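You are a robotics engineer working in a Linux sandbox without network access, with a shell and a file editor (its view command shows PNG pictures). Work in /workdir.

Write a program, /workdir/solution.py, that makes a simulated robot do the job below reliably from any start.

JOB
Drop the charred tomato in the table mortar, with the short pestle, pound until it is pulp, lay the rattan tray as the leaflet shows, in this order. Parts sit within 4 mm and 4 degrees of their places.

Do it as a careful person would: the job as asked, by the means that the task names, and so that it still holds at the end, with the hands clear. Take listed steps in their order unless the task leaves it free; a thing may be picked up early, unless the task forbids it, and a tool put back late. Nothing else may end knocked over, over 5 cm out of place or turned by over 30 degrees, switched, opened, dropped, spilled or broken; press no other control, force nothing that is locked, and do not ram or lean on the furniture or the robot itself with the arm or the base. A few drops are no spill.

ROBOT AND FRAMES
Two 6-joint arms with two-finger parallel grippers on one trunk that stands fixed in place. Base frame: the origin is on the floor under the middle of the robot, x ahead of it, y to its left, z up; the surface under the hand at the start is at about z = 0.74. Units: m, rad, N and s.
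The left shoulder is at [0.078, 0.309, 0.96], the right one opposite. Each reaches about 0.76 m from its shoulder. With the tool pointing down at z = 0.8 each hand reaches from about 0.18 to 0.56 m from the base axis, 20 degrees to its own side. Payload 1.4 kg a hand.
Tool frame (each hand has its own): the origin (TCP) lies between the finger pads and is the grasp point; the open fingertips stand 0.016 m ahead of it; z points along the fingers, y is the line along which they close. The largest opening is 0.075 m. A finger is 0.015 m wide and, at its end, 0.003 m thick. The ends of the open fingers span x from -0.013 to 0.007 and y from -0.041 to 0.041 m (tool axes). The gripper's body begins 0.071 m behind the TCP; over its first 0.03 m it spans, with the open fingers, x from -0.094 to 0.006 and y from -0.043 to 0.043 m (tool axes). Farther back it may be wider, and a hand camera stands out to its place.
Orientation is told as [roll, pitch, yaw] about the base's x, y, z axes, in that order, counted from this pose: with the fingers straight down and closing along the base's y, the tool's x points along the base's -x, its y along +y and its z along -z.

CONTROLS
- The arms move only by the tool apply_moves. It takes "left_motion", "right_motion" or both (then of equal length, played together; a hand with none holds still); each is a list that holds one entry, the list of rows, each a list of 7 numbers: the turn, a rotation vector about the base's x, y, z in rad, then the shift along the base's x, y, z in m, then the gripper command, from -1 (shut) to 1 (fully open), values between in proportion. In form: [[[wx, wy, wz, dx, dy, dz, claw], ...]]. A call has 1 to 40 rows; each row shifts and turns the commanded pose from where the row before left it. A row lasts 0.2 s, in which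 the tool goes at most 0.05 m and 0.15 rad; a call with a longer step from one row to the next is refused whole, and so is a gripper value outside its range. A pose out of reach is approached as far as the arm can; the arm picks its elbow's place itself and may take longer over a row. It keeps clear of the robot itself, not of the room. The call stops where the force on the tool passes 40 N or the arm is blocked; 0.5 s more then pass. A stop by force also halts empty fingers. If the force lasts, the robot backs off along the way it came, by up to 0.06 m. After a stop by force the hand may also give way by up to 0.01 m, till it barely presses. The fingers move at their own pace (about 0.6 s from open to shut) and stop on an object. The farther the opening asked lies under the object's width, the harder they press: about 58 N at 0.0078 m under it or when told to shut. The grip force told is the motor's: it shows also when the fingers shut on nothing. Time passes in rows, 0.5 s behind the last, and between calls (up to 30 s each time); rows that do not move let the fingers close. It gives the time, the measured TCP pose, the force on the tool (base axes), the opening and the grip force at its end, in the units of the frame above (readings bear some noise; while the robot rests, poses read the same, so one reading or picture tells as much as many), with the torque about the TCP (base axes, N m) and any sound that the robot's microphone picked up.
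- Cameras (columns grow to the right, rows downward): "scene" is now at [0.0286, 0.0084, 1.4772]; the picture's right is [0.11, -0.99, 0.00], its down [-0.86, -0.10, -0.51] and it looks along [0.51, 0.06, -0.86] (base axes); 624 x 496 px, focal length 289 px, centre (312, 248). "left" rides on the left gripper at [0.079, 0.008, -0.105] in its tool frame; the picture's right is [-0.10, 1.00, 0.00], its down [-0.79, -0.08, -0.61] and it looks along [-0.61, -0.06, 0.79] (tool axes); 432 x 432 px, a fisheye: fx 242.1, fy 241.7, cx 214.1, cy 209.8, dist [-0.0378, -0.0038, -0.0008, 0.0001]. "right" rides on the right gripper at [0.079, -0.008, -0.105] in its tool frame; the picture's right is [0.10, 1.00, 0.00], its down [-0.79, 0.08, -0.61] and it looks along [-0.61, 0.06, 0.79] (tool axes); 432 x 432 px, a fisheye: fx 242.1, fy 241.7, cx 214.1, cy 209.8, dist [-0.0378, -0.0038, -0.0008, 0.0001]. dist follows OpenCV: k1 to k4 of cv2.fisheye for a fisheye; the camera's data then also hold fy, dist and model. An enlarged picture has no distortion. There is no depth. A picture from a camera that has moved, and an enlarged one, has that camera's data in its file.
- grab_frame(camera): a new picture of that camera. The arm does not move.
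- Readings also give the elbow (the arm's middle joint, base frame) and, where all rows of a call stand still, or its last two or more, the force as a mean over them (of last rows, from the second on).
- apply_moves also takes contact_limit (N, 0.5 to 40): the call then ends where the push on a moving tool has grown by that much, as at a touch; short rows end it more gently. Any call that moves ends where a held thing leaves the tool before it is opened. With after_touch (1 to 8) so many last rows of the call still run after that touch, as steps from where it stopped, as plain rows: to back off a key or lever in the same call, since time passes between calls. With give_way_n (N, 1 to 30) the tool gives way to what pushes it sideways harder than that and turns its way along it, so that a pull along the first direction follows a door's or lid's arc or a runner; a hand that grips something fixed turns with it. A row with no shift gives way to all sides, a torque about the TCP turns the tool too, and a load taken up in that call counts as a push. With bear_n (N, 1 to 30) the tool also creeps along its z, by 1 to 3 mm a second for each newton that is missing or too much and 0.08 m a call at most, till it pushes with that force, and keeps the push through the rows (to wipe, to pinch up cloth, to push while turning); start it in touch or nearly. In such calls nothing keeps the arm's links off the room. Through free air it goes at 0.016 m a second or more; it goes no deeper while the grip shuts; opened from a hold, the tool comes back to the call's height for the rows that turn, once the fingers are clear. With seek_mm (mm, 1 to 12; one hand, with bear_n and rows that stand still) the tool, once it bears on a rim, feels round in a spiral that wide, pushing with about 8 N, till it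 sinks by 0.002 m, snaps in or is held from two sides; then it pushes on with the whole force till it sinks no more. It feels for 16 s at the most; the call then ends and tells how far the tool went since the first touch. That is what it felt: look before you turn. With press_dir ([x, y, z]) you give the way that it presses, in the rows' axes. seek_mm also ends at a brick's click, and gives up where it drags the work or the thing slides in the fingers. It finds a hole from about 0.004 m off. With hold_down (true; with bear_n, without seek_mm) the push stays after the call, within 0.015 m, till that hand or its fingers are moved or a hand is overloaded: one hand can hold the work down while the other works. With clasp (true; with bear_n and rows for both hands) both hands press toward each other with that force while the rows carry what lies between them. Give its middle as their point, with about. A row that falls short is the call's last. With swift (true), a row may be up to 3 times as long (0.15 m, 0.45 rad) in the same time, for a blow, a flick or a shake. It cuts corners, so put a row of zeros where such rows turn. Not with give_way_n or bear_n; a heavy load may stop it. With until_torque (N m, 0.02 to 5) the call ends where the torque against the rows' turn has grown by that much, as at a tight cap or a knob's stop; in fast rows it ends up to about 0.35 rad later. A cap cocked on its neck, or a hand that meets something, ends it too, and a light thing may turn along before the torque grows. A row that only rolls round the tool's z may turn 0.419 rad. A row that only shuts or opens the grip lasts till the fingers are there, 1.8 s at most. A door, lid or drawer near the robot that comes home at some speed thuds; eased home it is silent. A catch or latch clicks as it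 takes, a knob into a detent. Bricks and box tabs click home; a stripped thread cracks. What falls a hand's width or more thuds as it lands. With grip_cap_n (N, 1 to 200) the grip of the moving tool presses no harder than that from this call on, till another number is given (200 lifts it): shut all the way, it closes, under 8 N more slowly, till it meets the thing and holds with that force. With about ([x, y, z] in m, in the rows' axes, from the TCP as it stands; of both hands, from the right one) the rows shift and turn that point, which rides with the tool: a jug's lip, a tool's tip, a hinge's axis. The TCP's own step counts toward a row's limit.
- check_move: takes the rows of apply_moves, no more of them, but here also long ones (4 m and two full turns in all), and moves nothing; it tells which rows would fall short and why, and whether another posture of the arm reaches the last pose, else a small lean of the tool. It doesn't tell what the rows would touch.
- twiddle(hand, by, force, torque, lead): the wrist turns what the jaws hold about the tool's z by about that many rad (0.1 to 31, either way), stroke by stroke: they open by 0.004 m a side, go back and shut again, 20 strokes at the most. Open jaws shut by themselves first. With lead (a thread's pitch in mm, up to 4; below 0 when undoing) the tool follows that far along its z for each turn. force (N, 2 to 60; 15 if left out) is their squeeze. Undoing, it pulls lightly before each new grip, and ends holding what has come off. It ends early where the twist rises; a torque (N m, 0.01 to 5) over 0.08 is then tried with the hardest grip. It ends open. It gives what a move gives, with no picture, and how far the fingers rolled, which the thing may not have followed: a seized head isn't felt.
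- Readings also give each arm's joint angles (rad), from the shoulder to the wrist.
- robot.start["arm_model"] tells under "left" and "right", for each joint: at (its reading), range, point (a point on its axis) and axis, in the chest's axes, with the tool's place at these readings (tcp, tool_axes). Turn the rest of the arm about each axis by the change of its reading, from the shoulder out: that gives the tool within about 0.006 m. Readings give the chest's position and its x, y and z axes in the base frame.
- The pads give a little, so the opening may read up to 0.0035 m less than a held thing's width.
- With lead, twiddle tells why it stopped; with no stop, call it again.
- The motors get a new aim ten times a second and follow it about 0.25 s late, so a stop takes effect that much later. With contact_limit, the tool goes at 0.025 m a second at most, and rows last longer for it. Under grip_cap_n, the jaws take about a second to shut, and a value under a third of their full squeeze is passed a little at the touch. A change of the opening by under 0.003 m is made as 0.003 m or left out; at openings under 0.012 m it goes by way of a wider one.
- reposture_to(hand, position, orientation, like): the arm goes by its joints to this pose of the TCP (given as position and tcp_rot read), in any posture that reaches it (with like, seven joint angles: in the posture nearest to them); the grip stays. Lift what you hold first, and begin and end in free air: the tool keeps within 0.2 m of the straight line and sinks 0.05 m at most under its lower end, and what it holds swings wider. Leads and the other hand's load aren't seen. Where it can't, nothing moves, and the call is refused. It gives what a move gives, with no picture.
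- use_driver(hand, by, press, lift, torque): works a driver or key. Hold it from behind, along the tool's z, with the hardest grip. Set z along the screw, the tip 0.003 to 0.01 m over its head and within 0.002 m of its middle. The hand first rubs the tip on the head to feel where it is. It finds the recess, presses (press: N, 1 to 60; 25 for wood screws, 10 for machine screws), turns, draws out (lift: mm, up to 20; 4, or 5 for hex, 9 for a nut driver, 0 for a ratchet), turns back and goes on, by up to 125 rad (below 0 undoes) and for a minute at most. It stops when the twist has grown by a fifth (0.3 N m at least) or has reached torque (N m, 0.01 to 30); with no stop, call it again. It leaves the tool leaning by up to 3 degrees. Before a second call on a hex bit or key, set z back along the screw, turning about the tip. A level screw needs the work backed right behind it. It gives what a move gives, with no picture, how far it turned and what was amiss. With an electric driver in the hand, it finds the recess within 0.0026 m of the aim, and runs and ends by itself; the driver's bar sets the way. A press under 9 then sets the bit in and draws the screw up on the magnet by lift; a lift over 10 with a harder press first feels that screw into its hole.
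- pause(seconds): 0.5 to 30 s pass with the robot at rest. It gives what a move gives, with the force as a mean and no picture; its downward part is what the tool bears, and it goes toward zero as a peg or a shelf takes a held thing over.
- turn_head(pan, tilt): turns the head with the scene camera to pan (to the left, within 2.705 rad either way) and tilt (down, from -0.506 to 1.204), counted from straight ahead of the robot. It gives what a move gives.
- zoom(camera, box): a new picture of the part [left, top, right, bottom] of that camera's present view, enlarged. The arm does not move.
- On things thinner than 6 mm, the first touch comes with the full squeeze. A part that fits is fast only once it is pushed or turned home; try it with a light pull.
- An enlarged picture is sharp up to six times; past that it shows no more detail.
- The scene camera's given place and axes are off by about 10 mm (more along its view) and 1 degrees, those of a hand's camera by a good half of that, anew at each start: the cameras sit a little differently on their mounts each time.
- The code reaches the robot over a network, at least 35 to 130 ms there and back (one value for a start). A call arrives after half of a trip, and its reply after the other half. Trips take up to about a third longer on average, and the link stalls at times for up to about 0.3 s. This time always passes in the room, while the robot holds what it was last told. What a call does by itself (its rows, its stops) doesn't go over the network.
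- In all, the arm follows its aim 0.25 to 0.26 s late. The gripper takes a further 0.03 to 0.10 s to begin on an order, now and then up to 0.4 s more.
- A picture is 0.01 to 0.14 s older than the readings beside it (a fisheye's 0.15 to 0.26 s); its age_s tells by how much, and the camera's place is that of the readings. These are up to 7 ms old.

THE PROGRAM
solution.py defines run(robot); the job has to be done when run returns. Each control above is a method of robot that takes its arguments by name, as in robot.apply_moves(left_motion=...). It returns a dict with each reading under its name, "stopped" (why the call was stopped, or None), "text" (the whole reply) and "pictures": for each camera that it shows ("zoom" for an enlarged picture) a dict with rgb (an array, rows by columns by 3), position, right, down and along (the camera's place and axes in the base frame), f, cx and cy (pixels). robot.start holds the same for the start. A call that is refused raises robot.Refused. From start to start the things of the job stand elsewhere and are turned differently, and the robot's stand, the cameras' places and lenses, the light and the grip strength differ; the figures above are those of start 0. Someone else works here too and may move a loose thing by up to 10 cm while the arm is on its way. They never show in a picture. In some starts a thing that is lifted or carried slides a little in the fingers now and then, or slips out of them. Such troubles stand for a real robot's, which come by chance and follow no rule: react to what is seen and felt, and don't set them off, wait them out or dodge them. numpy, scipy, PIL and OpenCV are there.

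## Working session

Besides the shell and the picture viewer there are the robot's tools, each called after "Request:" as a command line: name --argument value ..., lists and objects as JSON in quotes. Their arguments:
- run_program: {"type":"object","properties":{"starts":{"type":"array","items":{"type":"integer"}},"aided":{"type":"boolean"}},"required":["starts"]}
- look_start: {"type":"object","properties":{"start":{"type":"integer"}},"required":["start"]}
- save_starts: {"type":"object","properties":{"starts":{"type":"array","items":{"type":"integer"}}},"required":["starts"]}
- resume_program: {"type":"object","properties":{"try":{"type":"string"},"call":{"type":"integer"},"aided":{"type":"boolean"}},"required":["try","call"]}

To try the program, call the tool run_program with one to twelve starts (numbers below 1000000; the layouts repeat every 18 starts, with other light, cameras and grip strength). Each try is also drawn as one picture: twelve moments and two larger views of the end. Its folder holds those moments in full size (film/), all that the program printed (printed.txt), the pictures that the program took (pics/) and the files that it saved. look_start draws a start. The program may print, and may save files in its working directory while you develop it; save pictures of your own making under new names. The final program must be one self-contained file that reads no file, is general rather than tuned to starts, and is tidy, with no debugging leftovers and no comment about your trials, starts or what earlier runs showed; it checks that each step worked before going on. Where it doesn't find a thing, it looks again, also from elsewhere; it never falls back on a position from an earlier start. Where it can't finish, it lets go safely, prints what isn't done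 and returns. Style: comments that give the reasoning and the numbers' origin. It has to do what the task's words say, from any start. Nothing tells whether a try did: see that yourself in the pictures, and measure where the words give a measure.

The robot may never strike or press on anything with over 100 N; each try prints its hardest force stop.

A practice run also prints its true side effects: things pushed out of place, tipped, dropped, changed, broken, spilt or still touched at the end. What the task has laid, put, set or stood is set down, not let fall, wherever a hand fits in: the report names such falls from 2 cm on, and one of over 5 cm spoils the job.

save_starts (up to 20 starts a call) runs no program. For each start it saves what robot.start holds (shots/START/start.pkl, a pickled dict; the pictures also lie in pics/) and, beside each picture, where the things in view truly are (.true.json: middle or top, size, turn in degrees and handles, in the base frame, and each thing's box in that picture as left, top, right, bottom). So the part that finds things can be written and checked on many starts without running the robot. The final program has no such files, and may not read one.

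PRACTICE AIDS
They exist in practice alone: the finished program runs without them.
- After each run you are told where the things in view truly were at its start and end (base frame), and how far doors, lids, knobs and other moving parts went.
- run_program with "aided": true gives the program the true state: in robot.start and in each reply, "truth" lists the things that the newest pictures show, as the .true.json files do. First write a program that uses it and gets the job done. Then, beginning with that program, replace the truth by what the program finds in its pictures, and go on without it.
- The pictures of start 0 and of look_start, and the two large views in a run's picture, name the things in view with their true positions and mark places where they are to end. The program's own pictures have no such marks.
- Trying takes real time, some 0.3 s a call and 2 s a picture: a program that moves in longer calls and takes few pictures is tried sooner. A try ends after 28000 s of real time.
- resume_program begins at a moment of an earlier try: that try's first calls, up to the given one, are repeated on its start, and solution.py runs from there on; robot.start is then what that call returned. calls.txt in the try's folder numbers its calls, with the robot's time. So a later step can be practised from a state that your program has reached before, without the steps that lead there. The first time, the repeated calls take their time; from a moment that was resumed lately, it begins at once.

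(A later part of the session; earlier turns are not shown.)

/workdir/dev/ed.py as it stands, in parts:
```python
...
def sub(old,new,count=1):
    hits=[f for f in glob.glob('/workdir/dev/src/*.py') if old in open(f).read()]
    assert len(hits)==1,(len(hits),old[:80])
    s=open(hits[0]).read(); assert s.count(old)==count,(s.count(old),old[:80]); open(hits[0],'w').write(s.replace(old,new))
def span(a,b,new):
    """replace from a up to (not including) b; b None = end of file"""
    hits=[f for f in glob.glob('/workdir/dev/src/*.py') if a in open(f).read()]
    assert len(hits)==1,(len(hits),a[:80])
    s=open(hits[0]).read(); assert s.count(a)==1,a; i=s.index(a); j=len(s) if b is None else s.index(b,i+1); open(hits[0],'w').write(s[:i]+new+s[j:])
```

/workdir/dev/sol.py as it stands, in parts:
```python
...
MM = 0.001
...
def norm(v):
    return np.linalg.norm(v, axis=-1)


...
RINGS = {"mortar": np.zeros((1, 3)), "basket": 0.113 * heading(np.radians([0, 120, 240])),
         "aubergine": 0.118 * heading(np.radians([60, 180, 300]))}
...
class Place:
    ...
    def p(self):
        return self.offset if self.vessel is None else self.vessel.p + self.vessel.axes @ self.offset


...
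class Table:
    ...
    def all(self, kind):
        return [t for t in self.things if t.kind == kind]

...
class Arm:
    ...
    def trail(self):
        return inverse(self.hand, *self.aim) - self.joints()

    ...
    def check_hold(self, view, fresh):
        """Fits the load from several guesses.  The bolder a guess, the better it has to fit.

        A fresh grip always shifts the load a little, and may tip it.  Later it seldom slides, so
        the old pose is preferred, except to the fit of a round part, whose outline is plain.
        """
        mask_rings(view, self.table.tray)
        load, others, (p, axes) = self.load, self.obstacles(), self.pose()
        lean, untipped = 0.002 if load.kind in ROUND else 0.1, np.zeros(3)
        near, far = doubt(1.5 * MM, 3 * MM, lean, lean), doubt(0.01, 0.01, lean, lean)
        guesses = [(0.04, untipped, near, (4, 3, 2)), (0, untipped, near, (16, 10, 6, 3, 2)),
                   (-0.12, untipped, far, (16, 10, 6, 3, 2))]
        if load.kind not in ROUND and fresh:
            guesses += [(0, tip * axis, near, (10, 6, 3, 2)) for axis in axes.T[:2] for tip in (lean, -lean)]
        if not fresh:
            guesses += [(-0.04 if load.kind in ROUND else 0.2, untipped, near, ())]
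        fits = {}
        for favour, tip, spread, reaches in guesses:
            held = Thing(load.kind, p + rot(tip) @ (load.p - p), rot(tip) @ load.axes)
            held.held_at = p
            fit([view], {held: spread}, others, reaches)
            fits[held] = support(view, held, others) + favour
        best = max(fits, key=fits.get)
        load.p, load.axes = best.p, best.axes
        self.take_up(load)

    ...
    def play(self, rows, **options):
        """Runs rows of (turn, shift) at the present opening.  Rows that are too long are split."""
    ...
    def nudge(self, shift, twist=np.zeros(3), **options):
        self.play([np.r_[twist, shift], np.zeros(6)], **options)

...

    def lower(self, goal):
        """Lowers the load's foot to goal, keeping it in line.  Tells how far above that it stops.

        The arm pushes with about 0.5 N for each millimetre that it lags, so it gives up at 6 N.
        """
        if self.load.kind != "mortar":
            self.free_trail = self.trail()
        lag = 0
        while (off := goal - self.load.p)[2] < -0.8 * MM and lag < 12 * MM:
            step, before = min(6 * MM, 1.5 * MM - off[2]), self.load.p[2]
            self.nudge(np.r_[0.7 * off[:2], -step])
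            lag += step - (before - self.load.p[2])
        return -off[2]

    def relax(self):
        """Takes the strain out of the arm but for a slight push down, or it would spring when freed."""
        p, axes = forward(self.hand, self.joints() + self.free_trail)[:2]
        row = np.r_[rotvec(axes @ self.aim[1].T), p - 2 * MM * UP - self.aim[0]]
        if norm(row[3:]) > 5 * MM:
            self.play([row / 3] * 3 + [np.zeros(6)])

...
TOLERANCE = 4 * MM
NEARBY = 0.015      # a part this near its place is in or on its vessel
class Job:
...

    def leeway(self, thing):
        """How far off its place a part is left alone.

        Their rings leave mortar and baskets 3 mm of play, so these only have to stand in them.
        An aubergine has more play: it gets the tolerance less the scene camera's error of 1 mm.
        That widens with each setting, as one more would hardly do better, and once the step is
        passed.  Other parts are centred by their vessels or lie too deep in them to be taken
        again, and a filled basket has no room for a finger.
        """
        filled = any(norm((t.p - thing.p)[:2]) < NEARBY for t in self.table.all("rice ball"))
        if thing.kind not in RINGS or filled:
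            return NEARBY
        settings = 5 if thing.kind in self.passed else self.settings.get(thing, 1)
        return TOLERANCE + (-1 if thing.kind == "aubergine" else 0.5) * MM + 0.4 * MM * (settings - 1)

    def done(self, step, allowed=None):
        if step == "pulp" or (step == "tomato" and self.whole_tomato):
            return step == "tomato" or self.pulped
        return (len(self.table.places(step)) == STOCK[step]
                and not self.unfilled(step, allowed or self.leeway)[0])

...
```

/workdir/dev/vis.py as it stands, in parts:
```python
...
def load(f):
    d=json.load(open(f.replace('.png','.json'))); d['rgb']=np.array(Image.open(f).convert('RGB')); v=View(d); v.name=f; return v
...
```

```bash
cd /workdir/dev; cat src/00_head.py src/50_table.py wrap.py build.py ed.py chk.py
```

```text
"""Pound the tomato in the mortar, then lay the rattan tray as the leaflet shows.

Every part is a solid of revolution of known size, so it is found by fitting its outline to
a picture.  The scene camera stands still and defines the frame in which the parts are kept.
The arms' readings are off by more than the 4 mm asked for, so each hand camera is located
against the tray's weave and the parts' outlines.  That calibrates the arm, and it guides the
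last millimetres of every pick and every placing.  After each step the scene camera checks
the table again, and the next step is chosen from what it shows.

Lengths are in metres and angles in radians unless a table says millimetres.
"""
import cv2
import numpy as np
from scipy.optimize import least_squares

MM = 0.001
UP = np.array([0.0, 0.0, 1.0])


class Setback(Exception):
    """A step went wrong in a way that another look and another attempt may mend."""


# ---------------------------------------------------------------------------------------------
# The table as the scene camera sees it
# ---------------------------------------------------------------------------------------------

# What there is to find.  Tall things come first, so that what they hide is allowed for.
STOCK = {"mortar": 1, "cup": 1, "pestle": 1, "basket": 3, "lid": 3, "rice ball": 3,
         "tomato": 1, "aubergine": 3}
ROUND = ("tomato", "aubergine", "rice ball")    # their outlines tell nothing of a lean
PERCHED = np.radians(3.5)


class Table:
    def __init__(self, robot):
        self.robot = robot
        self.cast = colour_cast(robot.start["pictures"]["scene"]["rgb"])
        self.camera = View(robot.start["pictures"]["scene"], self.cast)
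        self.things, self.mats, self.stock = [], [], dict(STOCK)
        self.tray, self.weave, self.lost = Thing("tray", [0, 0, TABLE]), None, []

    def all(self, kind):
        return [t for t in self.things if t.kind == kind]

    def picture(self, middle=None, radius=None):
        """The whole view, or an enlargement of a ball round middle, with the fitted camera pose."""
        if middle is None:
            picture = self.robot.grab_frame(camera="scene")["pictures"]["scene"]
        else:
            half = radius * self.camera.focal[0] / ((middle - self.camera.p) @ self.camera.axes[:, 2])
            limit = np.array(self.camera.open.shape[::-1]) - half
            centre = self.camera.project(middle).clip(half, limit)
            box = np.r_[centre - half, centre + half].tolist()
            picture = self.robot.zoom(camera="scene", box=box)["pictures"]["zoom"]
        view = View(picture, self.cast)
        view.p, view.axes = self.camera.p, self.camera.axes
        return view

    def places(self, kind):
        """Where things of this kind belong, the farthest first, so that none is in another's way."""
        vessel, height = SEATS[kind]
        offsets = RINGS.get(kind, [np.zeros(3)])
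        places = [Place(t, offset + height * UP) for t in self.all(vessel) for offset in offsets]
        return sorted(places, key=lambda place: -place.p[0])

    def inside_mats(self, points):
        """How far within a mat's edge the points lie."""
        return np.max([np.full(points.shape[:-1], -1.0)]
                      + [depth_within(mat, points) for mat in self.mats], axis=0)

    def ground(self, points):
        """The points dropped onto the table, a mat or the tray."""
        z = TABLE + MAT_FLOOR * (self.inside_mats(points) > 0)
        on_tray = norm(points[..., :2] - self.tray.p[:2]) < self.tray.shape.radius - 0.012
        return np.insert(points[..., :2], 2, np.where(on_tray, TABLE + TRAY_FLOOR, z), axis=-1)

    def find_tray(self):
        """Finds the tray and the mats in the whole view, and returns an enlargement of the tray."""
        feet = lattice(np.arange(0.2, 0.8, 0.008), np.arange(-0.4, 0.4, 0.008), [TABLE])
        for _ in range(3):
            whole = self.picture()
            found = candidates(whole, "tray", feet, pose_doubt=doubt(0.03, 0.03))
            tray = max(found, key=lambda t: likeness(whole, t), default=None)
            if found and likeness(whole, tray) > 0.45:
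                break
        else:
            raise Setback("the rattan tray is not to be seen")
        self.tray.p = whole.on_level(whole.project(tray.p), TABLE)
        green = (hue_gap(whole.tones, "mat") == 0).astype(np.uint8)
        green = cv2.morphologyEx(green, cv2.MORPH_CLOSE, np.ones((3, 3), np.uint8))
        self.mats = []
        for contour in cv2.findContours(green, cv2.RETR_EXTERNAL, cv2.CHAIN_APPROX_NONE)[0]:
            edge = whole.on_level(contour[:, 0], TABLE + 1.5 * MAT_FLOOR)
            box = cv2.minAreaRect(edge[:, :2].astype(np.float32))
            if min(box[1]) > 0.18 and norm(box[0] - tray.p[:2]) < 0.55:
                self.mats.append(cv2.convexHull(cv2.boxPoints(box))[:, 0].astype(float))
        return self.tray_picture()

    def read_tray(self, view):
        """Takes the weave, and the tray's turn from its rings, which are redder than the floor."""
        def redness(yaw):
            return sample(red, view.project(self.tray.p + rings @ turn("z", -yaw))).mean()

        circle = heading(np.linspace(0, 2 * np.pi, 60, endpoint=False))
        rings = np.vstack([RINGS[kind][:, None] + (SHAPES[kind].radius + 4.5 * MM) * circle
                           for kind in ("basket", "aubergine")]) + (TRAY_FLOOR + 3 * MM) * UP
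        red = blur(view.tones[..., 1].clip(0.28, 0.42), 1.5)
        rough = max(np.radians(np.arange(-60, 60)), key=redness)
        self.tray.axes = turn("z", max(rough + np.radians(np.arange(-1, 1, 0.1)), key=redness))
        self.weave = Weave(view, self.tray, self.things)

    def footing(self, kind, points):
        """The points dropped to where a thing of this kind would stand, in its vessel if need be."""
        feet = self.ground(points)
        for place in self.places(kind) if kind in SEATS else ():
            feet[norm((feet - place.p)[..., :2]) < 0.015, 2] = place.p[2]
        return feet

    def feet(self, view, kind):
        """Where in this view a thing of this kind could stand, on a 4 mm grid."""
        feet = self.tray.p + lattice(np.arange(-0.35, 0.3, 0.004), np.arange(-0.7, 0.7, 0.004), [0])
        return self.footing(kind, feet[view.shows(view.project(feet + 0.03 * UP))])

    def missing(self):
        return [kind for kind, count in self.stock.items() if len(self.all(kind)) < count]

    def search(self, views):
        for kind in self.missing():
            found = [(view, thing) for view in views
                     for thing in candidates(view, kind, self.feet(view, kind), self.things)]
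            while found and kind in self.missing():
                view, best = max(found, key=lambda pair: likeness(*pair, self.things))
                if likeness(view, best, self.things) < 0.6:
                    break
                self.enter(best)
                found = [(v, t) for v, t in found if norm(t.p - best.p) > 1.5 * t.shape.radius]

    def enter(self, found):
        """Lists a thing.  If one like it was lost, it is that one, which plans may refer to."""
        thing = min((t for t in self.lost if t.kind == found.kind),
                    key=lambda t: norm(t.p - found.p), default=found)
        thing.p, thing.axes = found.p, found.axes
        self.things.append(thing)
        self.lost = [t for t in self.lost if t is not thing]

    def lose(self, thing):
        self.things.remove(thing)
        self.lost.append(thing)

    def tray_picture(self):
        return self.picture(self.tray.p + 0.085 * UP, 0.18)

    def mat_pictures(self):
        return [self.picture(np.r_[mat.mean(0), TABLE + 0.03], 0.19) for mat in self.mats]

    def survey(self):
        """The first look: finds everything, and the scene camera's own errors.

        The parts are of known size and stand level, so what they seem to lean or float is the
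        camera's error.  The tray tells it roughly, all parts together finely.
        """
        views, self.things = [self.find_tray()], [self.tray]
        for reaches in ((12, 6, 3, 2), (2, 2)):
            fit(views, {t: STANDING for t in self.things if t.kind != "tomato"}, reaches=reaches,
                camera=(self.tray.p, doubt(1e-6, 0.02, 0.02)))
            self.camera.p, self.camera.axes = views[0].p, views[0].axes
            if len(views) == 1:
                views = [self.find_tray()] + self.mat_pictures()
                fit(views[:1], {self.tray: STANDING})
                self.search(views[1:])
        self.read_tray(views[0])

    def track_tray(self):
        """Follows the tray by its weave, or finds it anew if it has gone far.  Gives its picture."""
        tray, view = self.tray, self.tray_picture()
        marks = self.weave.marks(view, self.things, 8 * MM)
        if marks is None or len(marks[0]) < 25:
            view = self.find_tray()
            fit([view], {tray: STANDING}, self.things)
            self.read_tray(view)
            return view
        was, now = marks[0], view.on_level(marks[1], tray.p[2] + TRAY_FLOOR)
        a, b = was - was.mean(0), now - now.mean(0)
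        twist = turn("z", np.arctan2(np.cross(a, b)[:, 2].sum(), (a * b).sum()))
        tray.p, tray.axes = now.mean(0) + twist @ (tray.p - was.mean(0)), twist @ tray.axes
        return view

    def redness(self, mortar):
        """How bright in red the darkest quarter of the mortar's contents is."""
        view = self.picture(mortar.middle, 0.15)
        points = lattice(*[np.arange(-0.026, 0.027, 0.002)] * 2, [0.035])
        points = mortar.p + points[norm(points[:, :2]) < 0.026]
        seen = mortar.hit(view.p, unit(points - view.p)) > norm(points - view.p)
        return np.percentile(sample(view.rgb[..., 0], view.project(points[seen])), 25)

    def measure(self, view, thing):
        """Corrects a thing's pose.  False if it is no longer there."""
        others = [t for t in self.things if t is not thing]
        shown, whole = (len(visible_outline(view, thing, hiding)[0]) for hiding in (others, ()))
        if shown < 15 or any(t.kind == "lid" and norm((t.p - thing.p)[:2]) < 0.015 for t in others):
            return True
        seen = Thing(thing.kind, self.footing(thing.kind, thing.middle))
        fit([view], {seen: doubt(3 * MM, 0.01 * MM)}, others, (8, 5, 3, 2))
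        # A part that has caught on a ring or a rim leans by 5 degrees or more, whereas one that
        # stands flat never seems to lean by more than 3.
        if thing.kind not in ROUND:
            leaning = seen.copy()
            fit([view], {leaning: doubt(3 * MM, 3 * MM, 0.1)}, others, (8, 5, 3, 2))
            if leaning.lean > PERCHED and support(view, leaning, others) > support(view, seen, others) + 0.1:
                seen = leaning
                seen.p = view.on_level(view.project(seen.p), self.footing(seen.kind, seen.p)[2]
                                       + seen.shape.profile[1, 0] * np.sin(seen.lean))
        if likeness(view, seen, others) > 0.45:
            thing.p, thing.axes = seen.p, seen.axes
            return True
        return shown < 0.7 * whole and cover(view, thing, others) > 0.5

    def review(self, held=()):
        """Measures every part again, and looks for those that are no longer where they were."""
        views = [self.track_tray()] + self.mat_pictures()
        for thing in [t for t in self.things[1:] if t not in held]:
            view = max(views, key=lambda v: len(visible_outline(v, thing)[0]))
            if not view.shows(view.project(thing.middle)):
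                view = self.picture(thing.middle, 0.15)
                views.append(view)
            if not self.measure(view, thing):
                self.lose(thing)
        self.search(views)
        for side in (1, -1):
            if self.missing():
                self.search([self.picture(self.tray.p + [-0.03, 0.35 * side, 0], 0.3)])


def depth_within(polygon, points):
    """How far the points lie inside a convex polygon whose corners run anticlockwise."""
    inward = unit(np.roll(polygon, -1, 0) - polygon)[:, ::-1] * [-1, 1]
    return (points[..., :2] @ inward.T - (polygon * inward).sum(1)).min(-1)


# ======== development wrapper ========
import pickle, time, copy, traceback, os, glob
cv2.setNumThreads(1)
np.set_printoptions(precision=1, suppress=True, linewidth=200)
LOG = open('log.txt', 'w'); REC = open('rec.pkl', 'wb'); STATE = {'n': 0, 't': 0, 'job': None}
def log(*a): print(f"{STATE['n']:3d} {STATE['t']:.0f}", *a, file=LOG, flush=True)
def rec(kind, **k): pickle.dump(dict(kind=kind, n=STATE['n'], **k), REC); REC.flush()
def ser(t): return None if t is None else (t.kind, t.p.copy(), t.axes.copy())
def arm_state(a): return dict({k: copy.copy(v) for k, v in a.__dict__.items() if k not in ('robot', 'table', 'reading', 'load', 'hold', 'lifted', 'origin')}, reading={k: v for k, v in a.reading.items() if k not in ('pictures', 'arm_model', 'truth')}, hold=ser(a.hold), load=a.table.things.index(a.load) if a.load in a.table.things else None)
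def table_state(T): return dict(things=[ser(t) for t in T.things], mats=T.mats, stock=dict(T.stock), cam=(T.camera.p, T.camera.axes), cast=T.cast)
class Spy:
    def __init__(s, r): s.r = r; s.start = r.start; s.Refused = r.Refused
    def __getattr__(s, name):
        def f(**k):
            o = getattr(s.r, name)(**k); STATE['n'] += 1; STATE['t'] = o.get('time', STATE['t'])
            rec('call', name=name, args=k, reply={a: b for a, b in o.items() if a != 'pictures'})
            extra = [l for l in o['text'].split('\n') if not l.startswith(('time', 'left', 'right', 'chest', 'head')) and l.strip()] if name == 'apply_moves' else []
            if o.get('stopped') or any(w in o['text'] for w in ('sound', 'heard', 'reach', 'thud')): log('  !!', o.get('stopped'), extra)
            return o
        return f
def around(owner, name):
    def deco(fn):
        orig = owner[name] if isinstance(owner, dict) else getattr(owner, name)
        w = lambda *a, **k: fn(orig, *a, **k)
        owner.__setitem__(name, w) if isinstance(owner, dict) else setattr(owner, name, w)
    return deco
G = globals()
@around(Arm, 'look')
def _(orig, a, *x, **k):
    before = dict(arm=arm_state(a), table=table_state(a.table)); p0, R0 = a.pose(); h0 = ser(a.hold)
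    try: return orig(a, *x, **k)
    finally:
        p, R = a.pose(); rec('look', before=before, arm=arm_state(a), table=table_state(a.table), pose=(p, R))
        log('  look', (p - p0) * 1e3, np.degrees(rotvec(R @ R0.T)), *(['held', (a.hold.p - h0[1]) * 1e3, np.degrees(rotvec(a.hold.axes @ h0[2].T)), 'lean %.1f' % np.degrees(a.load.lean)] if h0 and a.hold else []))
@around(G, 'drift')
def _(orig, a, v): r = orig(a, v); log('  drift %.2f' % r); return r
@around(Arm, 'glance')
def _(orig, a):
    import sys
    if sys._getframe(2).f_code.co_name != 'put': return orig(a)
    before = dict(arm=arm_state(a), table=table_state(a.table)); p0, R0 = a.pose(); v = orig(a); p, R = a.pose()
    rec('look', before=before, arm=arm_state(a), table=table_state(a.table), pose=(p, R), glance=True); log('  glance', (p - p0) * 1e3, np.degrees(rotvec(R @ R0.T))); return v
@around(Arm, 'calibrate')
def _(orig, a):
    m = a.mount[0]; orig(a); e = a.errors; log('calibrated', a.hand, len(a.sightings), 'mount', (a.mount[0] - m) * 1e3, np.degrees(e[:6]), e[12:15] * 1e3, np.degrees(e[15:18]))
@around(Arm, 'settle')
def _(orig, a, p, axes, tol, up, point=np.zeros(3), **k):
    off = lambda: (a.pose()[0] + a.pose()[1] @ point - p - axes @ point) * 1e3
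    o = off(); n = STATE['n']; r = orig(a, p, axes, tol, up, point, **k); log('  settle', STATE['n'] - n, o, off(), 'ang %.1f' % np.degrees(norm(rotvec(a.pose()[1] @ axes.T)))); return r
@around(Arm, 'take_up')
def _(orig, a, t): orig(a, t); log('  gripped w %.1f f %.1f' % (a.read('grip_width') * 1e3, a.read('grip_force')))
@around(G, 'sight')
def _(orig, a, t, *x, **k):
    p = t and t.p; r = orig(a, t, *x, **k)
    if t and t.kind != 'tray': log('  sight', t.kind, (t.p - p) * 1e3)
    return r
@around(G, 'pick')
def _(orig, a, t, pose, *x): log('PICK', a.hand, t.kind, t.p * 1e3, 'tilt %.0f' % np.degrees(np.arccos(-pose[1][2, 2]))); return orig(a, t, pose, *x)
@around(G, 'put')
def _(orig, a, place, *x): STATE['place'] = place; log(' PUT', place.p * 1e3); return orig(a, place, *x)
@around(G, 'let_go')
def _(orig, a, *x, **k): log('  release off', (a.load.p - STATE.get('place', a.load).p) * 1e3, 'lean %.1f' % np.degrees(a.load.lean), 'F', a.read('ft_force')); return orig(a, *x, **k)
@around(Table, 'read_tray')
def _(orig, T, v): orig(T, v); rec('weave', rgb=v.rgb.astype(np.uint8), pose=(v.p, v.axes), focal=v.focal, centre=v.centre, tray=ser(T.tray)); log('tray', T.tray.p * 1e3, round(np.degrees(rotvec(T.tray.axes)[2]), 1), 'missing', T.missing())
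@around(Table, 'review')
def _(orig, T, *x):
    before = table_state(T); old = {t: t.p for t in T.things}; n = STATE['n']; V = orig(T, *x)
    rec('review', first=n + 1, before=before, table=table_state(T), arms=[arm_state(a) for a in STATE['job'].arms], job={k: v for k, v in STATE['job'].__dict__.items() if isinstance(v, (bool, int, float, np.floating, np.bool_, set))})
    log('review', *[f'{t.kind} {(t.p - old[t]) * 1e3}' for t in T.things if t in old and norm(t.p - old[t]) > 1e-3], *[f'LOST {t.kind}' for t in old if t not in T.things], *[f'NEW {t.kind} {t.p * 1e3} {np.degrees(t.lean):.0f}' for t in T.things if t not in old]); return V
@around(Job, '__init__')
def _(orig, j, r): orig(j, r); STATE['job'] = j
@around(Setback, '__init__')
def _(orig, s, m): orig(s, m); log('SETBACK', m)
@around(Arm, 'play')
def _(orig, a, rows, **k):
    orig(a, rows, **k)
    if k.get('swift'): log('  blow', (a.load.p - a.table.all('mortar')[0].p) * 1e3, a.read('ft_force'))
@around(Job, 'carry')
def _(orig, j, things, place):
    orig(j, things, place); kind = things[0].kind
    log('DONE', kind, min(((t.p - place.p) * 1e3 for t in j.table.all(kind)), key=norm, default=None))
@around(Arm, 'route')
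def _(orig, a, s, g):
    r = orig(a, s, g); m = r[1][3:-3]
    if len(m) and m.min() < 0.015: log('  route room %.0f at %d/%d' % (m.min() * 1e3, m.argmin() + 3, len(r[1])))
    return r
@around(Arm, 'lower')
def _(orig, a, g): n = STATE['n']; r = orig(a, g); log('  lower', STATE['n'] - n, (a.load.p - g) * 1e3, 'F', a.read('ft_force')); return r
@around(Table, 'redness')
def _(orig, T, m): r = orig(T, m); log('redness %.0f' % r); return r
def records(d):
    f = open(d + '/rec.pkl', 'rb'); out = []
    while True:
        try: out.append(pickle.load(f))
        except EOFError: return out
def restore(robot, d, n):
    """The job as it was at the review that ended with call n."""
    import json
    from PIL import Image
    R = records(d); s = [r for r in R if r['kind'] == 'review' and r['n'] == n][0]; w = [r for r in R if r['kind'] == 'weave' and r['n'] <= n][0]
    robot.start = dict(robot.start, pictures={c: dict(json.load(open(f'{d}/pics/000_{c}.json')), rgb=np.array(Image.open(f'{d}/pics/000_{c}.png').convert('RGB'))) for c in ('scene', 'left', 'right')})
    open('parent.txt', 'w').write(d)
    j = Job(robot); T = j.table; t = s['table']; T.things = [Thing(*x) for x in t['things']]; T.tray = T.all('tray')[0]; T.mats, T.stock = t['mats'], t['stock']; T.camera.p, T.camera.axes = t['cam']
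    v = View(dict(robot.start['pictures']['scene'], rgb=w['rgb']), T.cast); v.p, v.axes = w['pose']; v.focal, v.centre = w['focal'], w['centre']; tr = Thing(*w['tray']); T.weave = Weave(v, tr, [tr]); T.weave.tray = T.tray; rec(**{k: x for k, x in w.items() if k != 'n'})
    for a, st in zip(j.arms, s['arms']): a.__dict__.update(st)
    j.__dict__.update(s['job'])
    return j
_run = G.get('run')
def run(robot):
    t0 = time.time(); c0 = time.process_time()
    try: G.get('experiment', _run)(Spy(robot))
    except Exception: log(traceback.format_exc()); print(traceback.format_exc()[-100:])
    log('end: real %.0f cpu %.0f' % (time.time() - t0, time.process_time() - c0))
import glob,sys
def source(): return ''.join(open(f).read() for f in sorted(glob.glob('/workdir/dev/src/*.py'))).rstrip()+'\n'
if __name__=='__main__':
    s=source(); open('/workdir/dev/sol.py','w').write(s)
    if len(sys.argv)>1:
        for f in sys.argv[1:]:
            if f!='final': s+='\n\n'+open(f).read()
        open('/workdir/solution.py','w').write(s)
import glob
def sub(old,new,count=1):
    hits=[f for f in glob.glob('/workdir/dev/src/*.py') if old in open(f).read()]
    assert len(hits)==1,(len(hits),old[:80])
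    s=open(hits[0]).read(); assert s.count(old)==count,(s.count(old),old[:80]); open(hits[0],'w').write(s.replace(old,new))
def span(a,b,new):
    """replace from a up to (not including) b; b None = end of file"""
    hits=[f for f in glob.glob('/workdir/dev/src/*.py') if a in open(f).read()]
    assert len(hits)==1,(len(hits),a[:80])
    s=open(hits[0]).read(); assert s.count(a)==1,a; i=s.index(a); j=len(s) if b is None else s.index(b,i+1); open(hits[0],'w').write(s[:i]+new+s[j:])
"""chk.py run...: last true offsets (aided runs)"""
from tools import *
def truths(R): return [(r['n'],r['reply']['truth']) for r in R if r['kind']=='call' and r['reply'].get('truth')]
def items(t): return t['things'] if isinstance(t,dict) else t
if __name__=='__main__':
  for d in sorted(sum([glob.glob(f'/workdir/runs/{a}*') for a in sys.argv[1:]],[])):
    R=records(d); last={}
    for n,t in truths(R):
        L=[(KIND[x['name']],np.array(x['centre'])*1e3,x) for x in items(t) if x['name'] in KIND]; tr=[x for x in L if x[0]=='tray']
        if not tr: continue
        c=tr[0][1]; yaw=[r for r in R if r['kind']=='weave'][0]['tray'][2]; ax=turn('z',np.radians(tr[0][2]['yaw']+90))
        for kind in ('mortar','aubergine','basket','rice ball','lid'):
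            for k,m in enumerate(RINGS.get(kind,RINGS['basket'])):
                p=c+ax@m*1e3
                for kk,q,x in L:
                    if kk==kind and norm((q-p)[:2])<15 and q[2]<{'mortar':853,'aubergine':829,'basket':848,'rice ball':848,'lid':885}[kind]:
                        ref=last['basket',k][2] if kind in('rice ball','lid') and ('basket',k) in last else p; last[kind,k]=((q-ref)[:2],x['tilt'],q)
    print(d[14:],*[f"{kind[:3]}"+''.join(f"({last[kind,k][0][0]:.0f},{last[kind,k][0][1]:.0f}"+(f" T{last[kind,k][1]})" if last[kind,k][1] else ")") for k in range(3) if (kind,k) in last) for kind in ('mortar','aubergine','basket','rice ball','lid')])
```

```bash
cd /workdir/dev; cp -r src src_v5; cat > /tmp/e.py <<'EOF'
from ed import *
span('''    def lower(self, goal):''','''    def relax(self):''','''    def lower(self, goal):
        """Lowers the load's foot to goal, keeping it in line.  Tells how far above that it stops.

        The arm pushes with about 0.5 N for each millimetre that it lags, so it gives up at 6 N.
        Within 3 mm of the goal any clear lag means that the load has landed, and to push on would
        only make it skid.
        """
        lags = []
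        while (off := goal - self.load.p)[2] < -0.8 * MM and sum(lags) < 12 * MM:
            if off[2] > -3 * MM and lags and lags[-1] > step / 2:
                break
            step, before = min(6 * MM, 1.5 * MM - off[2]), self.load.p[2]
            self.nudge(np.r_[0.7 * off[:2], -step])
            lags.append(step - (before - self.load.p[2]))
            if len(lags) == 1 and self.load.kind != "mortar":
                self.free_trail = self.trail()
        return -off[2]

''')
sub('''        guesses = [(0.04, untipped, near, (4, 3, 2)), (0, untipped, near, (16, 10, 6, 3, 2)),
                   (-0.12, untipped, far, (16, 10, 6, 3, 2))]
''','''        guesses = [(0.04, untipped, near, (4, 3, 2)), (0, untipped, near, (16, 10, 6, 3, 2))]
        if load.kind != "mortar":   # too little of its outline shows to tell its distance
            guesses += [(-0.12, untipped, far, (16, 10, 6, 3, 2))]
''')
span('''    def leeway(self, thing):''','''    def done(self''','''    def leeway(self, thing):
        """How far off its place a part is left alone.

        That is the tolerance less the scene camera's error of 0.8 mm.  It widens with each
        setting, as one more would hardly do better, and once the step is passed.  The heavy
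        mortar only has to stand in its ring, which leaves it 3 mm of play.  Parts without a ring
        are centred by their vessels or lie too deep in them to be taken again, and a filled
        basket has no room for a finger.
        """
        filled = any(norm((t.p - thing.p)[:2]) < NEARBY for t in self.table.all("rice ball"))
        if thing.kind not in RINGS or filled:
            return NEARBY
        settings = 5 if thing.kind in self.passed | {"mortar"} else self.settings.get(thing, 1)
        return TOLERANCE - 0.8 * MM + 0.4 * MM * (settings - 1)

''')
EOF
PYTHONPATH=. python /tmp/e.py && python build.py wrap.py && OMP_NUM_THREADS=1 python smoke.py 2; cat smoke.py | head -120
```

```text
smoke end 254 calls 509 s; real 43
"""control-flow test of /workdir/solution.py with a kinematic mock; usage: smoke.py layout [chance of trouble per call] [seed]"""
import sys,os,json,pickle,time; sys.path.insert(0,'/workdir'); sys.dont_write_bytecode=True; os.makedirs('/tmp/smoke',exist_ok=True); os.chdir('/tmp/smoke')
import solution as S; from solution import *
n=int(sys.argv[1]); P=float(sys.argv[2]) if len(sys.argv)>2 else 0; rng=np.random.default_rng(int(sys.argv[3]) if len(sys.argv)>3 else 0)
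KIND={'charred tomato':'tomato','table mortar':'mortar','short pestle':'pestle','rattan tray':'tray','rice basket':'basket','sticky rice ball':'rice ball','basket lid':'lid','round aubergine':'aubergine'}
ARMS={}
class Fake:
    class Refused(Exception): pass
    def __init__(s): s.start=pickle.load(open(f'/workdir/shots/{n}/start.pkl','rb')); s.r={k:v for k,v in s.start.items() if k!='pictures'}; s.calls=0
    def apply_moves(s,**k):
        h='left' if 'left_motion' in k else 'right'; r=s.r=dict(s.r); a,b,c=r[h+'_tcp_rot']; R=turn('z',c)@turn('y',b)@turn('x',a); p=np.array(r[h+'_position']); s.calls+=1
        rows=k[h+'_motion'][0]; json.dumps(k); lim=3 if k.get('swift') else 1; assert 1<=len(rows)<=40
        for row in rows: assert norm(np.array(row[3:6]))<=.05*lim and norm(np.array(row[:3]))<=.15*lim and -1<=row[6]<=1; p=p+row[3:6]; R=rot(row[:3])@R
        r[h+'_position']=p; r[h+'_tcp_rot']=[np.arctan2(R[2,1],R[2,2]),-np.arcsin(R[2,0]),np.arctan2(R[1,0],R[0,0])]; load=ARMS[h].load
        r[h+'_grip_width']=max((row[6]+1)*.0375,GRASPS[load.kind].width-.002 if load else 0); r['stopped']='trouble' if rng.random()<P else None; r['text']=''; r['time']+=.2*len(rows)+.6
        return r
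    def grab_frame(s,camera): return dict(s.r,pictures=s.start['pictures'])
    def zoom(s,camera,box): return dict(s.r,pictures={'zoom':s.start['pictures']['scene']})
def survey(T):
    tr=json.load(open(f'/workdir/shots/{n}/pics/000_scene.true.json'))['things']; L=[Thing(KIND[t['name']],[*t['centre'][:2],t['foot_top_z'][0]]) for t in tr if t['name'] in KIND]
    T.things=sorted(L+[Thing('cup',t.p) for t in L if t.kind=='pestle'],key=lambda t:t.kind!='tray'); T.tray=T.things[0]; yaw={t['name']:np.radians(t['yaw']+90) for t in tr}; T.tray.axes=turn('z',yaw['rattan tray'])
    box=np.array([[1,1],[-1,1],[-1,-1],[1,-1]]); cl=np.mean([t.p for t in T.all('basket')+T.all('lid')],0); cr=T.all('tomato')[0].p+turn('z',yaw['table mortar'])@[-.05,0,0]
    T.mats=[cl[:2]+(box*[.175,.125])@turn('z',yaw['rice basket'])[:2,:2].T,cr[:2]+(box*[.175,.135])@turn('z',yaw['table mortar'])[:2,:2].T]
    class W:
        def marks(s,*a): return None
    T.weave=W()
init=Arm.__init__
def ainit(a,*x): init(a,*x); ARMS[a.hand]=a
red=iter(range(10,10000,100))
Arm.__init__=ainit; Table.survey=survey; Table.review=lambda *a:None; Table.redness=lambda *a:next(red); Arm.calibrate=lambda a:None; Arm.locate=lambda *a:None; S.fit=lambda *a,**k:None; S.likeness=lambda *a:1.; S.support=lambda *a:1.; S.candidates=lambda *a,**k:[]
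del sys.modules['solution']; sys.path.pop(0)  # as under the runner, its classes can't be pickled
r=Fake(); t0=time.time(); S.run(r); print('smoke end',r.calls,'calls',round(r.r['time']),'s; real',round(time.time()-t0))
```

Request:
run_program --starts '[25,27,28,34,41,42,43,44]' --aided true

```text
start 25: the program ran to its end; ended at 853 s after 551 calls; force stops 0; side effects: none; picture: runs/016_start25/film.png
truly, at the start (base frame, m): charred tomato middle [0.502, -0.315, 0.761], turned -70.0 degrees; table mortar middle [0.362, -0.27, 0.786], turned -90.0 degrees; short pestle middle [0.492, -0.232, 0.815], turned -90.0 degrees; rattan tray middle [0.477, 0.0, 0.783], turned -90.0 degrees; rice basket middle [0.354, 0.292, 0.779], turned -81.0 degrees; sticky rice ball middle [0.332, -0.405, 0.767], turned -90.0 degrees; basket lid middle [0.335, 0.41, 0.771], turned -81.0 degrees; round aubergine middle [0.585, -0.405, 0.762], turned -90.0 degrees; rice basket middle [0.465, 0.309, 0.779], turned -81.0 degrees; sticky rice ball middle [0.417, -0.405, 0.767], turned -90.0 degrees; basket lid middle [0.446, 0.428, 0.771], turned -81.0 degrees; round aubergine middle [0.585, -0.33, 0.762], turned -90.0 degrees; rice basket middle [0.576, 0.327, 0.779], turned -81.0 degrees; sticky rice ball middle [0.502, -0.405, 0.767], turned -90.0 degrees; basket lid middle [0.557, 0.446, 0.771], turned -81.0 degrees; round aubergine middle [0.585, -0.255, 0.762], turned -90.0 degrees
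truly, at the end (base frame, m): table mortar middle [0.48, -0.001, 0.849], turned -37.0 degrees; short pestle middle [0.49, -0.232, 0.815], turned -90.0 degrees; rattan tray middle [0.477, 0.0, 0.783], turned -90.0 degrees; rice basket middle [0.421, 0.097, 0.842], turned -107.0 degrees; basket lid middle [0.421, 0.096, 0.876], turned -134.0 degrees; round aubergine middle [0.535, 0.103, 0.825], turned -4.0 degrees; rice basket middle [0.588, -0.001, 0.842], turned -101.0 degrees; basket lid middle [0.587, -0.001, 0.876], turned -130.0 degrees; round aubergine middle [0.535, -0.102, 0.825], turned -63.0 degrees; rice basket middle [0.421, -0.097, 0.842], turned -132.0 degrees; basket lid middle [0.42, -0.097, 0.876], turned -146.0 degrees; round aubergine middle [0.359, 0.001, 0.825], turned -56.0 degrees; basket tray middle [0.455, 0.369, 0.747], turned -81.0 degrees; serving tray middle [0.457, -0.32, 0.762], turned -90.0 degrees
Trying again: the aubergine is not where it was.
Trying again: stopped in row 8 (right hand): the held thing left the tool; the commanded pose is now the measured one.
Trying again: stopped in row 5 (right hand): the held thing left the tool; the commanded pose is now the measured one.

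start 27: the program ran to its end; ended at 739 s after 503 calls; force stops 0; side effects: none; picture: runs/016_start27/film.png
truly, at the start (base frame, m): charred tomato middle [0.5, -0.286, 0.761], turned -66.0 degrees; table mortar middle [0.356, -0.252, 0.786], turned -86.0 degrees; short pestle middle [0.483, -0.205, 0.815], turned -86.0 degrees; rattan tray middle [0.491, 0.043, 0.783], turned -89.0 degrees; rice basket middle [0.376, 0.342, 0.779], turned -79.0 degrees; sticky rice ball middle [0.337, -0.389, 0.767], turned -86.0 degrees; basket lid middle [0.353, 0.46, 0.771], turned -79.0 degrees; round aubergine middle [0.589, -0.37, 0.762], turned -86.0 degrees; rice basket middle [0.486, 0.364, 0.779], turned -79.0 degrees; sticky rice ball middle [0.422, -0.383, 0.767], turned -86.0 degrees; basket lid middle [0.463, 0.482, 0.771], turned -79.0 degrees; round aubergine middle [0.583, -0.295, 0.762], turned -86.0 degrees; rice basket middle [0.596, 0.386, 0.779], turned -79.0 degrees; sticky rice ball middle [0.506, -0.376, 0.767], turned -86.0 degrees; basket lid middle [0.573, 0.504, 0.771], turned -79.0 degrees; round aubergine middle [0.578, -0.221, 0.762], turned -86.0 degrees
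truly, at the end (base frame, m): table mortar middle [0.492, 0.043, 0.849], turned -87.0 degrees; short pestle middle [0.485, -0.204, 0.815], turned -86.0 degrees; rattan tray middle [0.491, 0.043, 0.783], turned -89.0 degrees; rice basket middle [0.605, 0.045, 0.842], turned -109.0 degrees; basket lid middle [0.437, -0.057, 0.876], turned -150.0 degrees; round aubergine middle [0.547, 0.147, 0.825], turned 19.0 degrees; rice basket middle [0.437, -0.057, 0.842], turned -137.0 degrees; basket lid middle [0.605, 0.046, 0.876], turned -128.0 degrees; round aubergine middle [0.552, -0.057, 0.825], turned -60.0 degrees; rice basket middle [0.432, 0.139, 0.842], turned -107.0 degrees; basket lid middle [0.432, 0.138, 0.876], turned -124.0 degrees; round aubergine middle [0.374, 0.04, 0.825], turned -60.0 degrees; basket tray middle [0.475, 0.423, 0.747], turned -79.0 degrees; serving tray middle [0.455, -0.295, 0.762], turned -86.0 degrees

start 28: the program ran to its end; ended at 814 s after 519 calls; force stops 0; side effects: none; picture: runs/016_start28/film.png
truly, at the start (base frame, m): charred tomato middle [0.552, -0.265, 0.761], turned -70.0 degrees; table mortar middle [0.412, -0.22, 0.786], turned -90.0 degrees; short pestle middle [0.542, -0.182, 0.815], turned -90.0 degrees; rattan tray middle [0.514, 0.051, 0.783], turned -88.0 degrees; rice basket middle [0.418, 0.338, 0.779], turned -90.0 degrees; sticky rice ball middle [0.382, -0.355, 0.767], turned -90.0 degrees; basket lid middle [0.418, 0.458, 0.771], turned -90.0 degrees; rice basket middle [0.53, 0.338, 0.779], turned -90.0 degrees; sticky rice ball middle [0.467, -0.355, 0.767], turned -90.0 degrees; basket lid middle [0.53, 0.458, 0.771], turned -90.0 degrees; round aubergine middle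 [0.635, -0.28, 0.762], turned -90.0 degrees; rice basket middle [0.642, 0.338, 0.779], turned -90.0 degrees; sticky rice ball middle [0.552, -0.355, 0.767], turned -90.0 degrees; basket lid middle [0.642, 0.458, 0.771], turned -90.0 degrees; round aubergine middle [0.635, -0.205, 0.762], turned -90.0 degrees; serving tray middle [0.507, -0.27, 0.762], turned -90.0 degrees
truly, at the end (base frame, m): table mortar middle [0.516, 0.052, 0.849], turned -48.0 degrees; short pestle middle [0.542, -0.181, 0.815], turned -90.0 degrees; rattan tray middle [0.514, 0.051, 0.783], turned -88.0 degrees; rice basket middle [0.628, 0.054, 0.842], turned -127.0 degrees; basket lid middle [0.626, 0.055, 0.876], turned -150.0 degrees; round aubergine middle [0.571, 0.156, 0.825], turned -21.0 degrees; rice basket middle [0.461, -0.048, 0.842], turned -140.0 degrees; basket lid middle [0.461, -0.049, 0.876], turned -150.0 degrees; round aubergine middle [0.577, -0.05, 0.825], turned -67.0 degrees; rice basket middle [0.456, 0.147, 0.842], turned -131.0 degrees; sticky rice ball middle [0.455, 0.145, 0.842], turned -43.0 degrees; basket lid middle [0.455, 0.147, 0.876], turned -126.0 degrees; round aubergine middle [0.397, 0.047, 0.825], turned -54.0 degrees; basket tray middle [0.53, 0.398, 0.747], turned -90.0 degrees; serving tray middle [0.507, -0.27, 0.762], turned -90.0 degrees

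start 34: the program ran to its end; ended at 749 s after 479 calls; force stops 0; side effects: none; picture: runs/016_start34/film.png
truly, at the start (base frame, m): charred tomato middle [0.5, -0.321, 0.761], turned -71.0 degrees; table mortar middle [0.36, -0.274, 0.786], turned -91.0 degrees; short pestle middle [0.491, -0.238, 0.815], turned -91.0 degrees; rattan tray middle [0.477, 0.0, 0.783], turned -90.0 degrees; rice basket middle [0.373, 0.287, 0.779], turned -89.0 degrees; sticky rice ball middle [0.328, -0.408, 0.767], turned -91.0 degrees; basket lid middle [0.372, 0.407, 0.771], turned -89.0 degrees; rice basket middle [0.485, 0.289, 0.779], turned -89.0 degrees; sticky rice ball middle [0.413, -0.41, 0.767], turned -91.0 degrees; basket lid middle [0.484, 0.409, 0.771], turned -89.0 degrees; round aubergine middle [0.582, -0.338, 0.762], turned -91.0 degrees; rice basket middle [0.597, 0.29, 0.779], turned -89.0 degrees; sticky rice ball middle [0.498, -0.411, 0.767], turned -91.0 degrees; basket lid middle [0.596, 0.41, 0.771], turned -89.0 degrees; round aubergine middle [0.584, -0.263, 0.762], turned -91.0 degrees; serving tray middle [0.454, -0.326, 0.762], turned -91.0 degrees
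truly, at the end (base frame, m): table mortar middle [0.476, 0.003, 0.849], turned -69.0 degrees; short pestle middle [0.49, -0.238, 0.815], turned -91.0 degrees; rattan tray middle [0.477, 0.0, 0.783], turned -90.0 degrees; rice basket middle [0.589, 0.0, 0.842], turned -122.0 degrees; basket lid middle [0.588, 0.001, 0.876], turned -139.0 degrees; round aubergine middle [0.538, -0.101, 0.825], turned -55.0 degrees; rice basket middle [0.42, 0.097, 0.842], turned -116.0 degrees; basket lid middle [0.42, 0.096, 0.876], turned -133.0 degrees; round aubergine middle [0.537, 0.102, 0.825], turned -37.0 degrees; rice basket middle [0.421, -0.098, 0.842], turned -139.0 degrees; basket lid middle [0.42, -0.098, 0.876], turned -149.0 degrees; round aubergine middle [0.358, -0.001, 0.825], turned -63.0 degrees; basket tray middle [0.484, 0.349, 0.747], turned -89.0 degrees; serving tray middle [0.454, -0.326, 0.762], turned -91.0 degrees

start 41: the program ran to its end; ended at 718 s after 472 calls; force stops 0; side effects: none; picture: runs/016_start41/film.png
truly, at the start (base frame, m): charred tomato middle [0.496, -0.269, 0.761], turned -66.0 degrees; table mortar middle [0.353, -0.235, 0.786], turned -86.0 degrees; short pestle middle [0.48, -0.187, 0.815], turned -86.0 degrees; rattan tray middle [0.477, 0.05, 0.783], turned -90.0 degrees; rice basket middle [0.349, 0.383, 0.779], turned -105.0 degrees; sticky rice ball middle [0.334, -0.372, 0.767], turned -86.0 degrees; basket lid middle [0.38, 0.499, 0.771], turned -105.0 degrees; round aubergine middle [0.586, -0.353, 0.762], turned -86.0 degrees; rice basket middle [0.457, 0.354, 0.779], turned -105.0 degrees; sticky rice ball middle [0.418, -0.366, 0.767], turned -86.0 degrees; basket lid middle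 [0.488, 0.47, 0.771], turned -105.0 degrees; round aubergine middle [0.58, -0.278, 0.762], turned -86.0 degrees; rice basket middle [0.565, 0.325, 0.779], turned -105.0 degrees; sticky rice ball middle [0.503, -0.359, 0.767], turned -86.0 degrees; basket lid middle [0.596, 0.441, 0.771], turned -105.0 degrees; round aubergine middle [0.574, -0.203, 0.762], turned -86.0 degrees
truly, at the end (base frame, m): table mortar middle [0.476, 0.051, 0.849], turned -73.0 degrees; short pestle middle [0.478, -0.187, 0.815], turned -85.0 degrees; rattan tray middle [0.477, 0.05, 0.783], turned -90.0 degrees; rice basket middle [0.421, -0.048, 0.842], turned -165.0 degrees; basket lid middle [0.42, 0.146, 0.876], turned -159.0 degrees; round aubergine middle [0.536, -0.051, 0.825], turned -51.0 degrees; rice basket middle [0.591, 0.05, 0.842], turned -137.0 degrees; basket lid middle [0.59, 0.049, 0.876], turned -152.0 degrees; round aubergine middle [0.536, 0.153, 0.825], turned 19.0 degrees; rice basket middle [0.42, 0.147, 0.842], turned -126.0 degrees; basket lid middle [0.421, -0.049, 0.876], turned -163.0 degrees; round aubergine middle [0.358, 0.05, 0.825], turned -66.0 degrees; basket tray middle [0.473, 0.412, 0.747], turned -105.0 degrees; serving tray middle [0.452, -0.278, 0.762], turned -86.0 degrees

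start 42: the program ran to its end; ended at 814 s after 516 calls; force stops 0; side effects: none; picture: runs/016_start42/film.png
truly, at the start (base frame, m): charred tomato middle [0.547, -0.242, 0.761], turned -64.0 degrees; table mortar middle [0.403, -0.212, 0.786], turned -84.0 degrees; short pestle middle [0.529, -0.161, 0.815], turned -84.0 degrees; rattan tray middle [0.522, 0.092, 0.783], turned -91.0 degrees; rice basket middle [0.404, 0.378, 0.779], turned -89.0 degrees; sticky rice ball middle [0.388, -0.35, 0.767], turned -84.0 degrees; basket lid middle [0.402, 0.498, 0.771], turned -89.0 degrees; round aubergine middle [0.639, -0.323, 0.762], turned -84.0 degrees; rice basket middle [0.516, 0.38, 0.779], turned -89.0 degrees; sticky rice ball middle [0.472, -0.341, 0.767], turned -84.0 degrees; basket lid middle [0.514, 0.5, 0.771], turned -89.0 degrees; round aubergine middle [0.631, -0.249, 0.762], turned -84.0 degrees; rice basket middle [0.628, 0.382, 0.779], turned -89.0 degrees; sticky rice ball middle [0.557, -0.332, 0.767], turned -84.0 degrees; basket lid middle [0.626, 0.502, 0.771], turned -89.0 degrees; round aubergine middle [0.624, -0.174, 0.762], turned -84.0 degrees
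truly, at the end (base frame, m): table mortar middle [0.525, 0.09, 0.849], turned -29.0 degrees; short pestle middle [0.527, -0.161, 0.815], turned -84.0 degrees; rattan tray middle [0.522, 0.092, 0.783], turned -91.0 degrees; rice basket middle [0.635, 0.089, 0.842], turned -128.0 degrees; basket lid middle [0.468, 0.189, 0.876], turned -139.0 degrees; round aubergine middle [0.582, 0.193, 0.825], turned 3.0 degrees; rice basket middle [0.467, 0.191, 0.842], turned -115.0 degrees; basket lid middle [0.634, 0.089, 0.876], turned -137.0 degrees; round aubergine middle [0.579, -0.012, 0.825], turned -60.0 degrees; rice basket middle [0.463, -0.005, 0.842], turned -141.0 degrees; basket lid middle [0.462, -0.004, 0.876], turned -150.0 degrees; round aubergine middle [0.403, 0.096, 0.825], turned -52.0 degrees; basket tray middle [0.515, 0.44, 0.747], turned -89.0 degrees; serving tray middle [0.503, -0.252, 0.762], turned -84.0 degrees

start 43: the program ran to its end; ended at 729 s after 464 calls; force stops 0; side effects: none; picture: runs/016_start43/film.png
truly, at the start (base frame, m): charred tomato middle [0.502, -0.315, 0.761], turned -70.0 degrees; table mortar middle [0.362, -0.27, 0.786], turned -90.0 degrees; short pestle middle [0.492, -0.232, 0.815], turned -90.0 degrees; rattan tray middle [0.477, 0.0, 0.783], turned -90.0 degrees; rice basket middle [0.355, 0.292, 0.779], turned -81.0 degrees; sticky rice ball middle [0.332, -0.405, 0.767], turned -90.0 degrees; basket lid middle [0.336, 0.41, 0.771], turned -81.0 degrees; round aubergine middle [0.585, -0.405, 0.762], turned -90.0 degrees; rice basket middle [0.465, 0.309, 0.779], turned -81.0 degrees; sticky rice ball middle [0.417, -0.405, 0.767], turned -90.0 degrees; basket lid middle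 [0.446, 0.428, 0.771], turned -81.0 degrees; round aubergine middle [0.585, -0.33, 0.762], turned -90.0 degrees; rice basket middle [0.576, 0.327, 0.779], turned -81.0 degrees; sticky rice ball middle [0.502, -0.405, 0.767], turned -90.0 degrees; basket lid middle [0.557, 0.446, 0.771], turned -81.0 degrees; round aubergine middle [0.585, -0.255, 0.762], turned -90.0 degrees
truly, at the end (base frame, m): table mortar middle [0.476, -0.002, 0.849], turned -62.0 degrees; short pestle middle [0.492, -0.232, 0.815], turned -90.0 degrees; rattan tray middle [0.477, 0.0, 0.783], turned -90.0 degrees; rice basket middle [0.42, 0.097, 0.842], turned -108.0 degrees; basket lid middle [0.42, 0.096, 0.876], turned -132.0 degrees; round aubergine middle [0.535, 0.103, 0.825], turned 14.0 degrees; rice basket middle [0.59, 0.0, 0.842], turned -100.0 degrees; basket lid middle [0.589, 0.0, 0.876], turned -129.0 degrees; round aubergine middle [0.537, -0.102, 0.825], turned -64.0 degrees; rice basket middle [0.421, -0.098, 0.842], turned -133.0 degrees; basket lid middle [0.421, -0.099, 0.876], turned -145.0 degrees; round aubergine middle [0.359, -0.001, 0.825], turned -68.0 degrees; basket tray middle [0.456, 0.369, 0.747], turned -81.0 degrees; serving tray middle [0.457, -0.32, 0.762], turned -90.0 degrees

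start 44: the program ran to its end; ended at 765 s after 511 calls; force stops 0; side effects: none; picture: runs/016_start44/film.png
truly, at the start (base frame, m): charred tomato middle [0.503, -0.275, 0.761], turned -65.0 degrees; table mortar middle [0.36, -0.242, 0.786], turned -85.0 degrees; short pestle middle [0.486, -0.193, 0.815], turned -85.0 degrees; rattan tray middle [0.441, 0.051, 0.783], turned -90.0 degrees; rice basket middle [0.327, 0.338, 0.779], turned -89.0 degrees; sticky rice ball middle [0.341, -0.379, 0.767], turned -85.0 degrees; basket lid middle [0.324, 0.458, 0.771], turned -89.0 degrees; round aubergine middle [0.593, -0.358, 0.762], turned -85.0 degrees; rice basket middle [0.439, 0.341, 0.779], turned -89.0 degrees; sticky rice ball middle [0.425, -0.372, 0.767], turned -85.0 degrees; basket lid middle [0.436, 0.461, 0.771], turned -89.0 degrees; round aubergine middle [0.587, -0.284, 0.762], turned -85.0 degrees; rice basket middle [0.551, 0.344, 0.779], turned -89.0 degrees; sticky rice ball middle [0.51, -0.365, 0.767], turned -85.0 degrees; basket lid middle [0.548, 0.464, 0.771], turned -89.0 degrees; round aubergine middle [0.581, -0.209, 0.762], turned -85.0 degrees
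truly, at the end (base frame, m): table mortar middle [0.44, 0.05, 0.849], turned -57.0 degrees; short pestle middle [0.485, -0.193, 0.815], turned -85.0 degrees; rattan tray middle [0.441, 0.051, 0.783], turned -90.0 degrees; rice basket middle [0.383, -0.045, 0.842], turned -169.0 degrees; basket lid middle [0.382, -0.046, 0.876], turned -178.0 degrees; round aubergine middle [0.499, -0.052, 0.825], turned -50.0 degrees; rice basket middle [0.555, 0.048, 0.842], turned -121.0 degrees; basket lid middle [0.555, 0.047, 0.876], turned -139.0 degrees; round aubergine middle [0.502, 0.152, 0.825], turned 41.0 degrees; rice basket middle [0.386, 0.151, 0.842], turned -117.0 degrees; basket lid middle [0.386, 0.15, 0.876], turned -132.0 degrees; round aubergine middle [0.322, 0.055, 0.825], turned -36.0 degrees; basket tray middle [0.437, 0.401, 0.747], turned -89.0 degrees; serving tray middle [0.459, -0.284, 0.762], turned -85.0 degrees
Trying again: the rice ball is not where it was.
```

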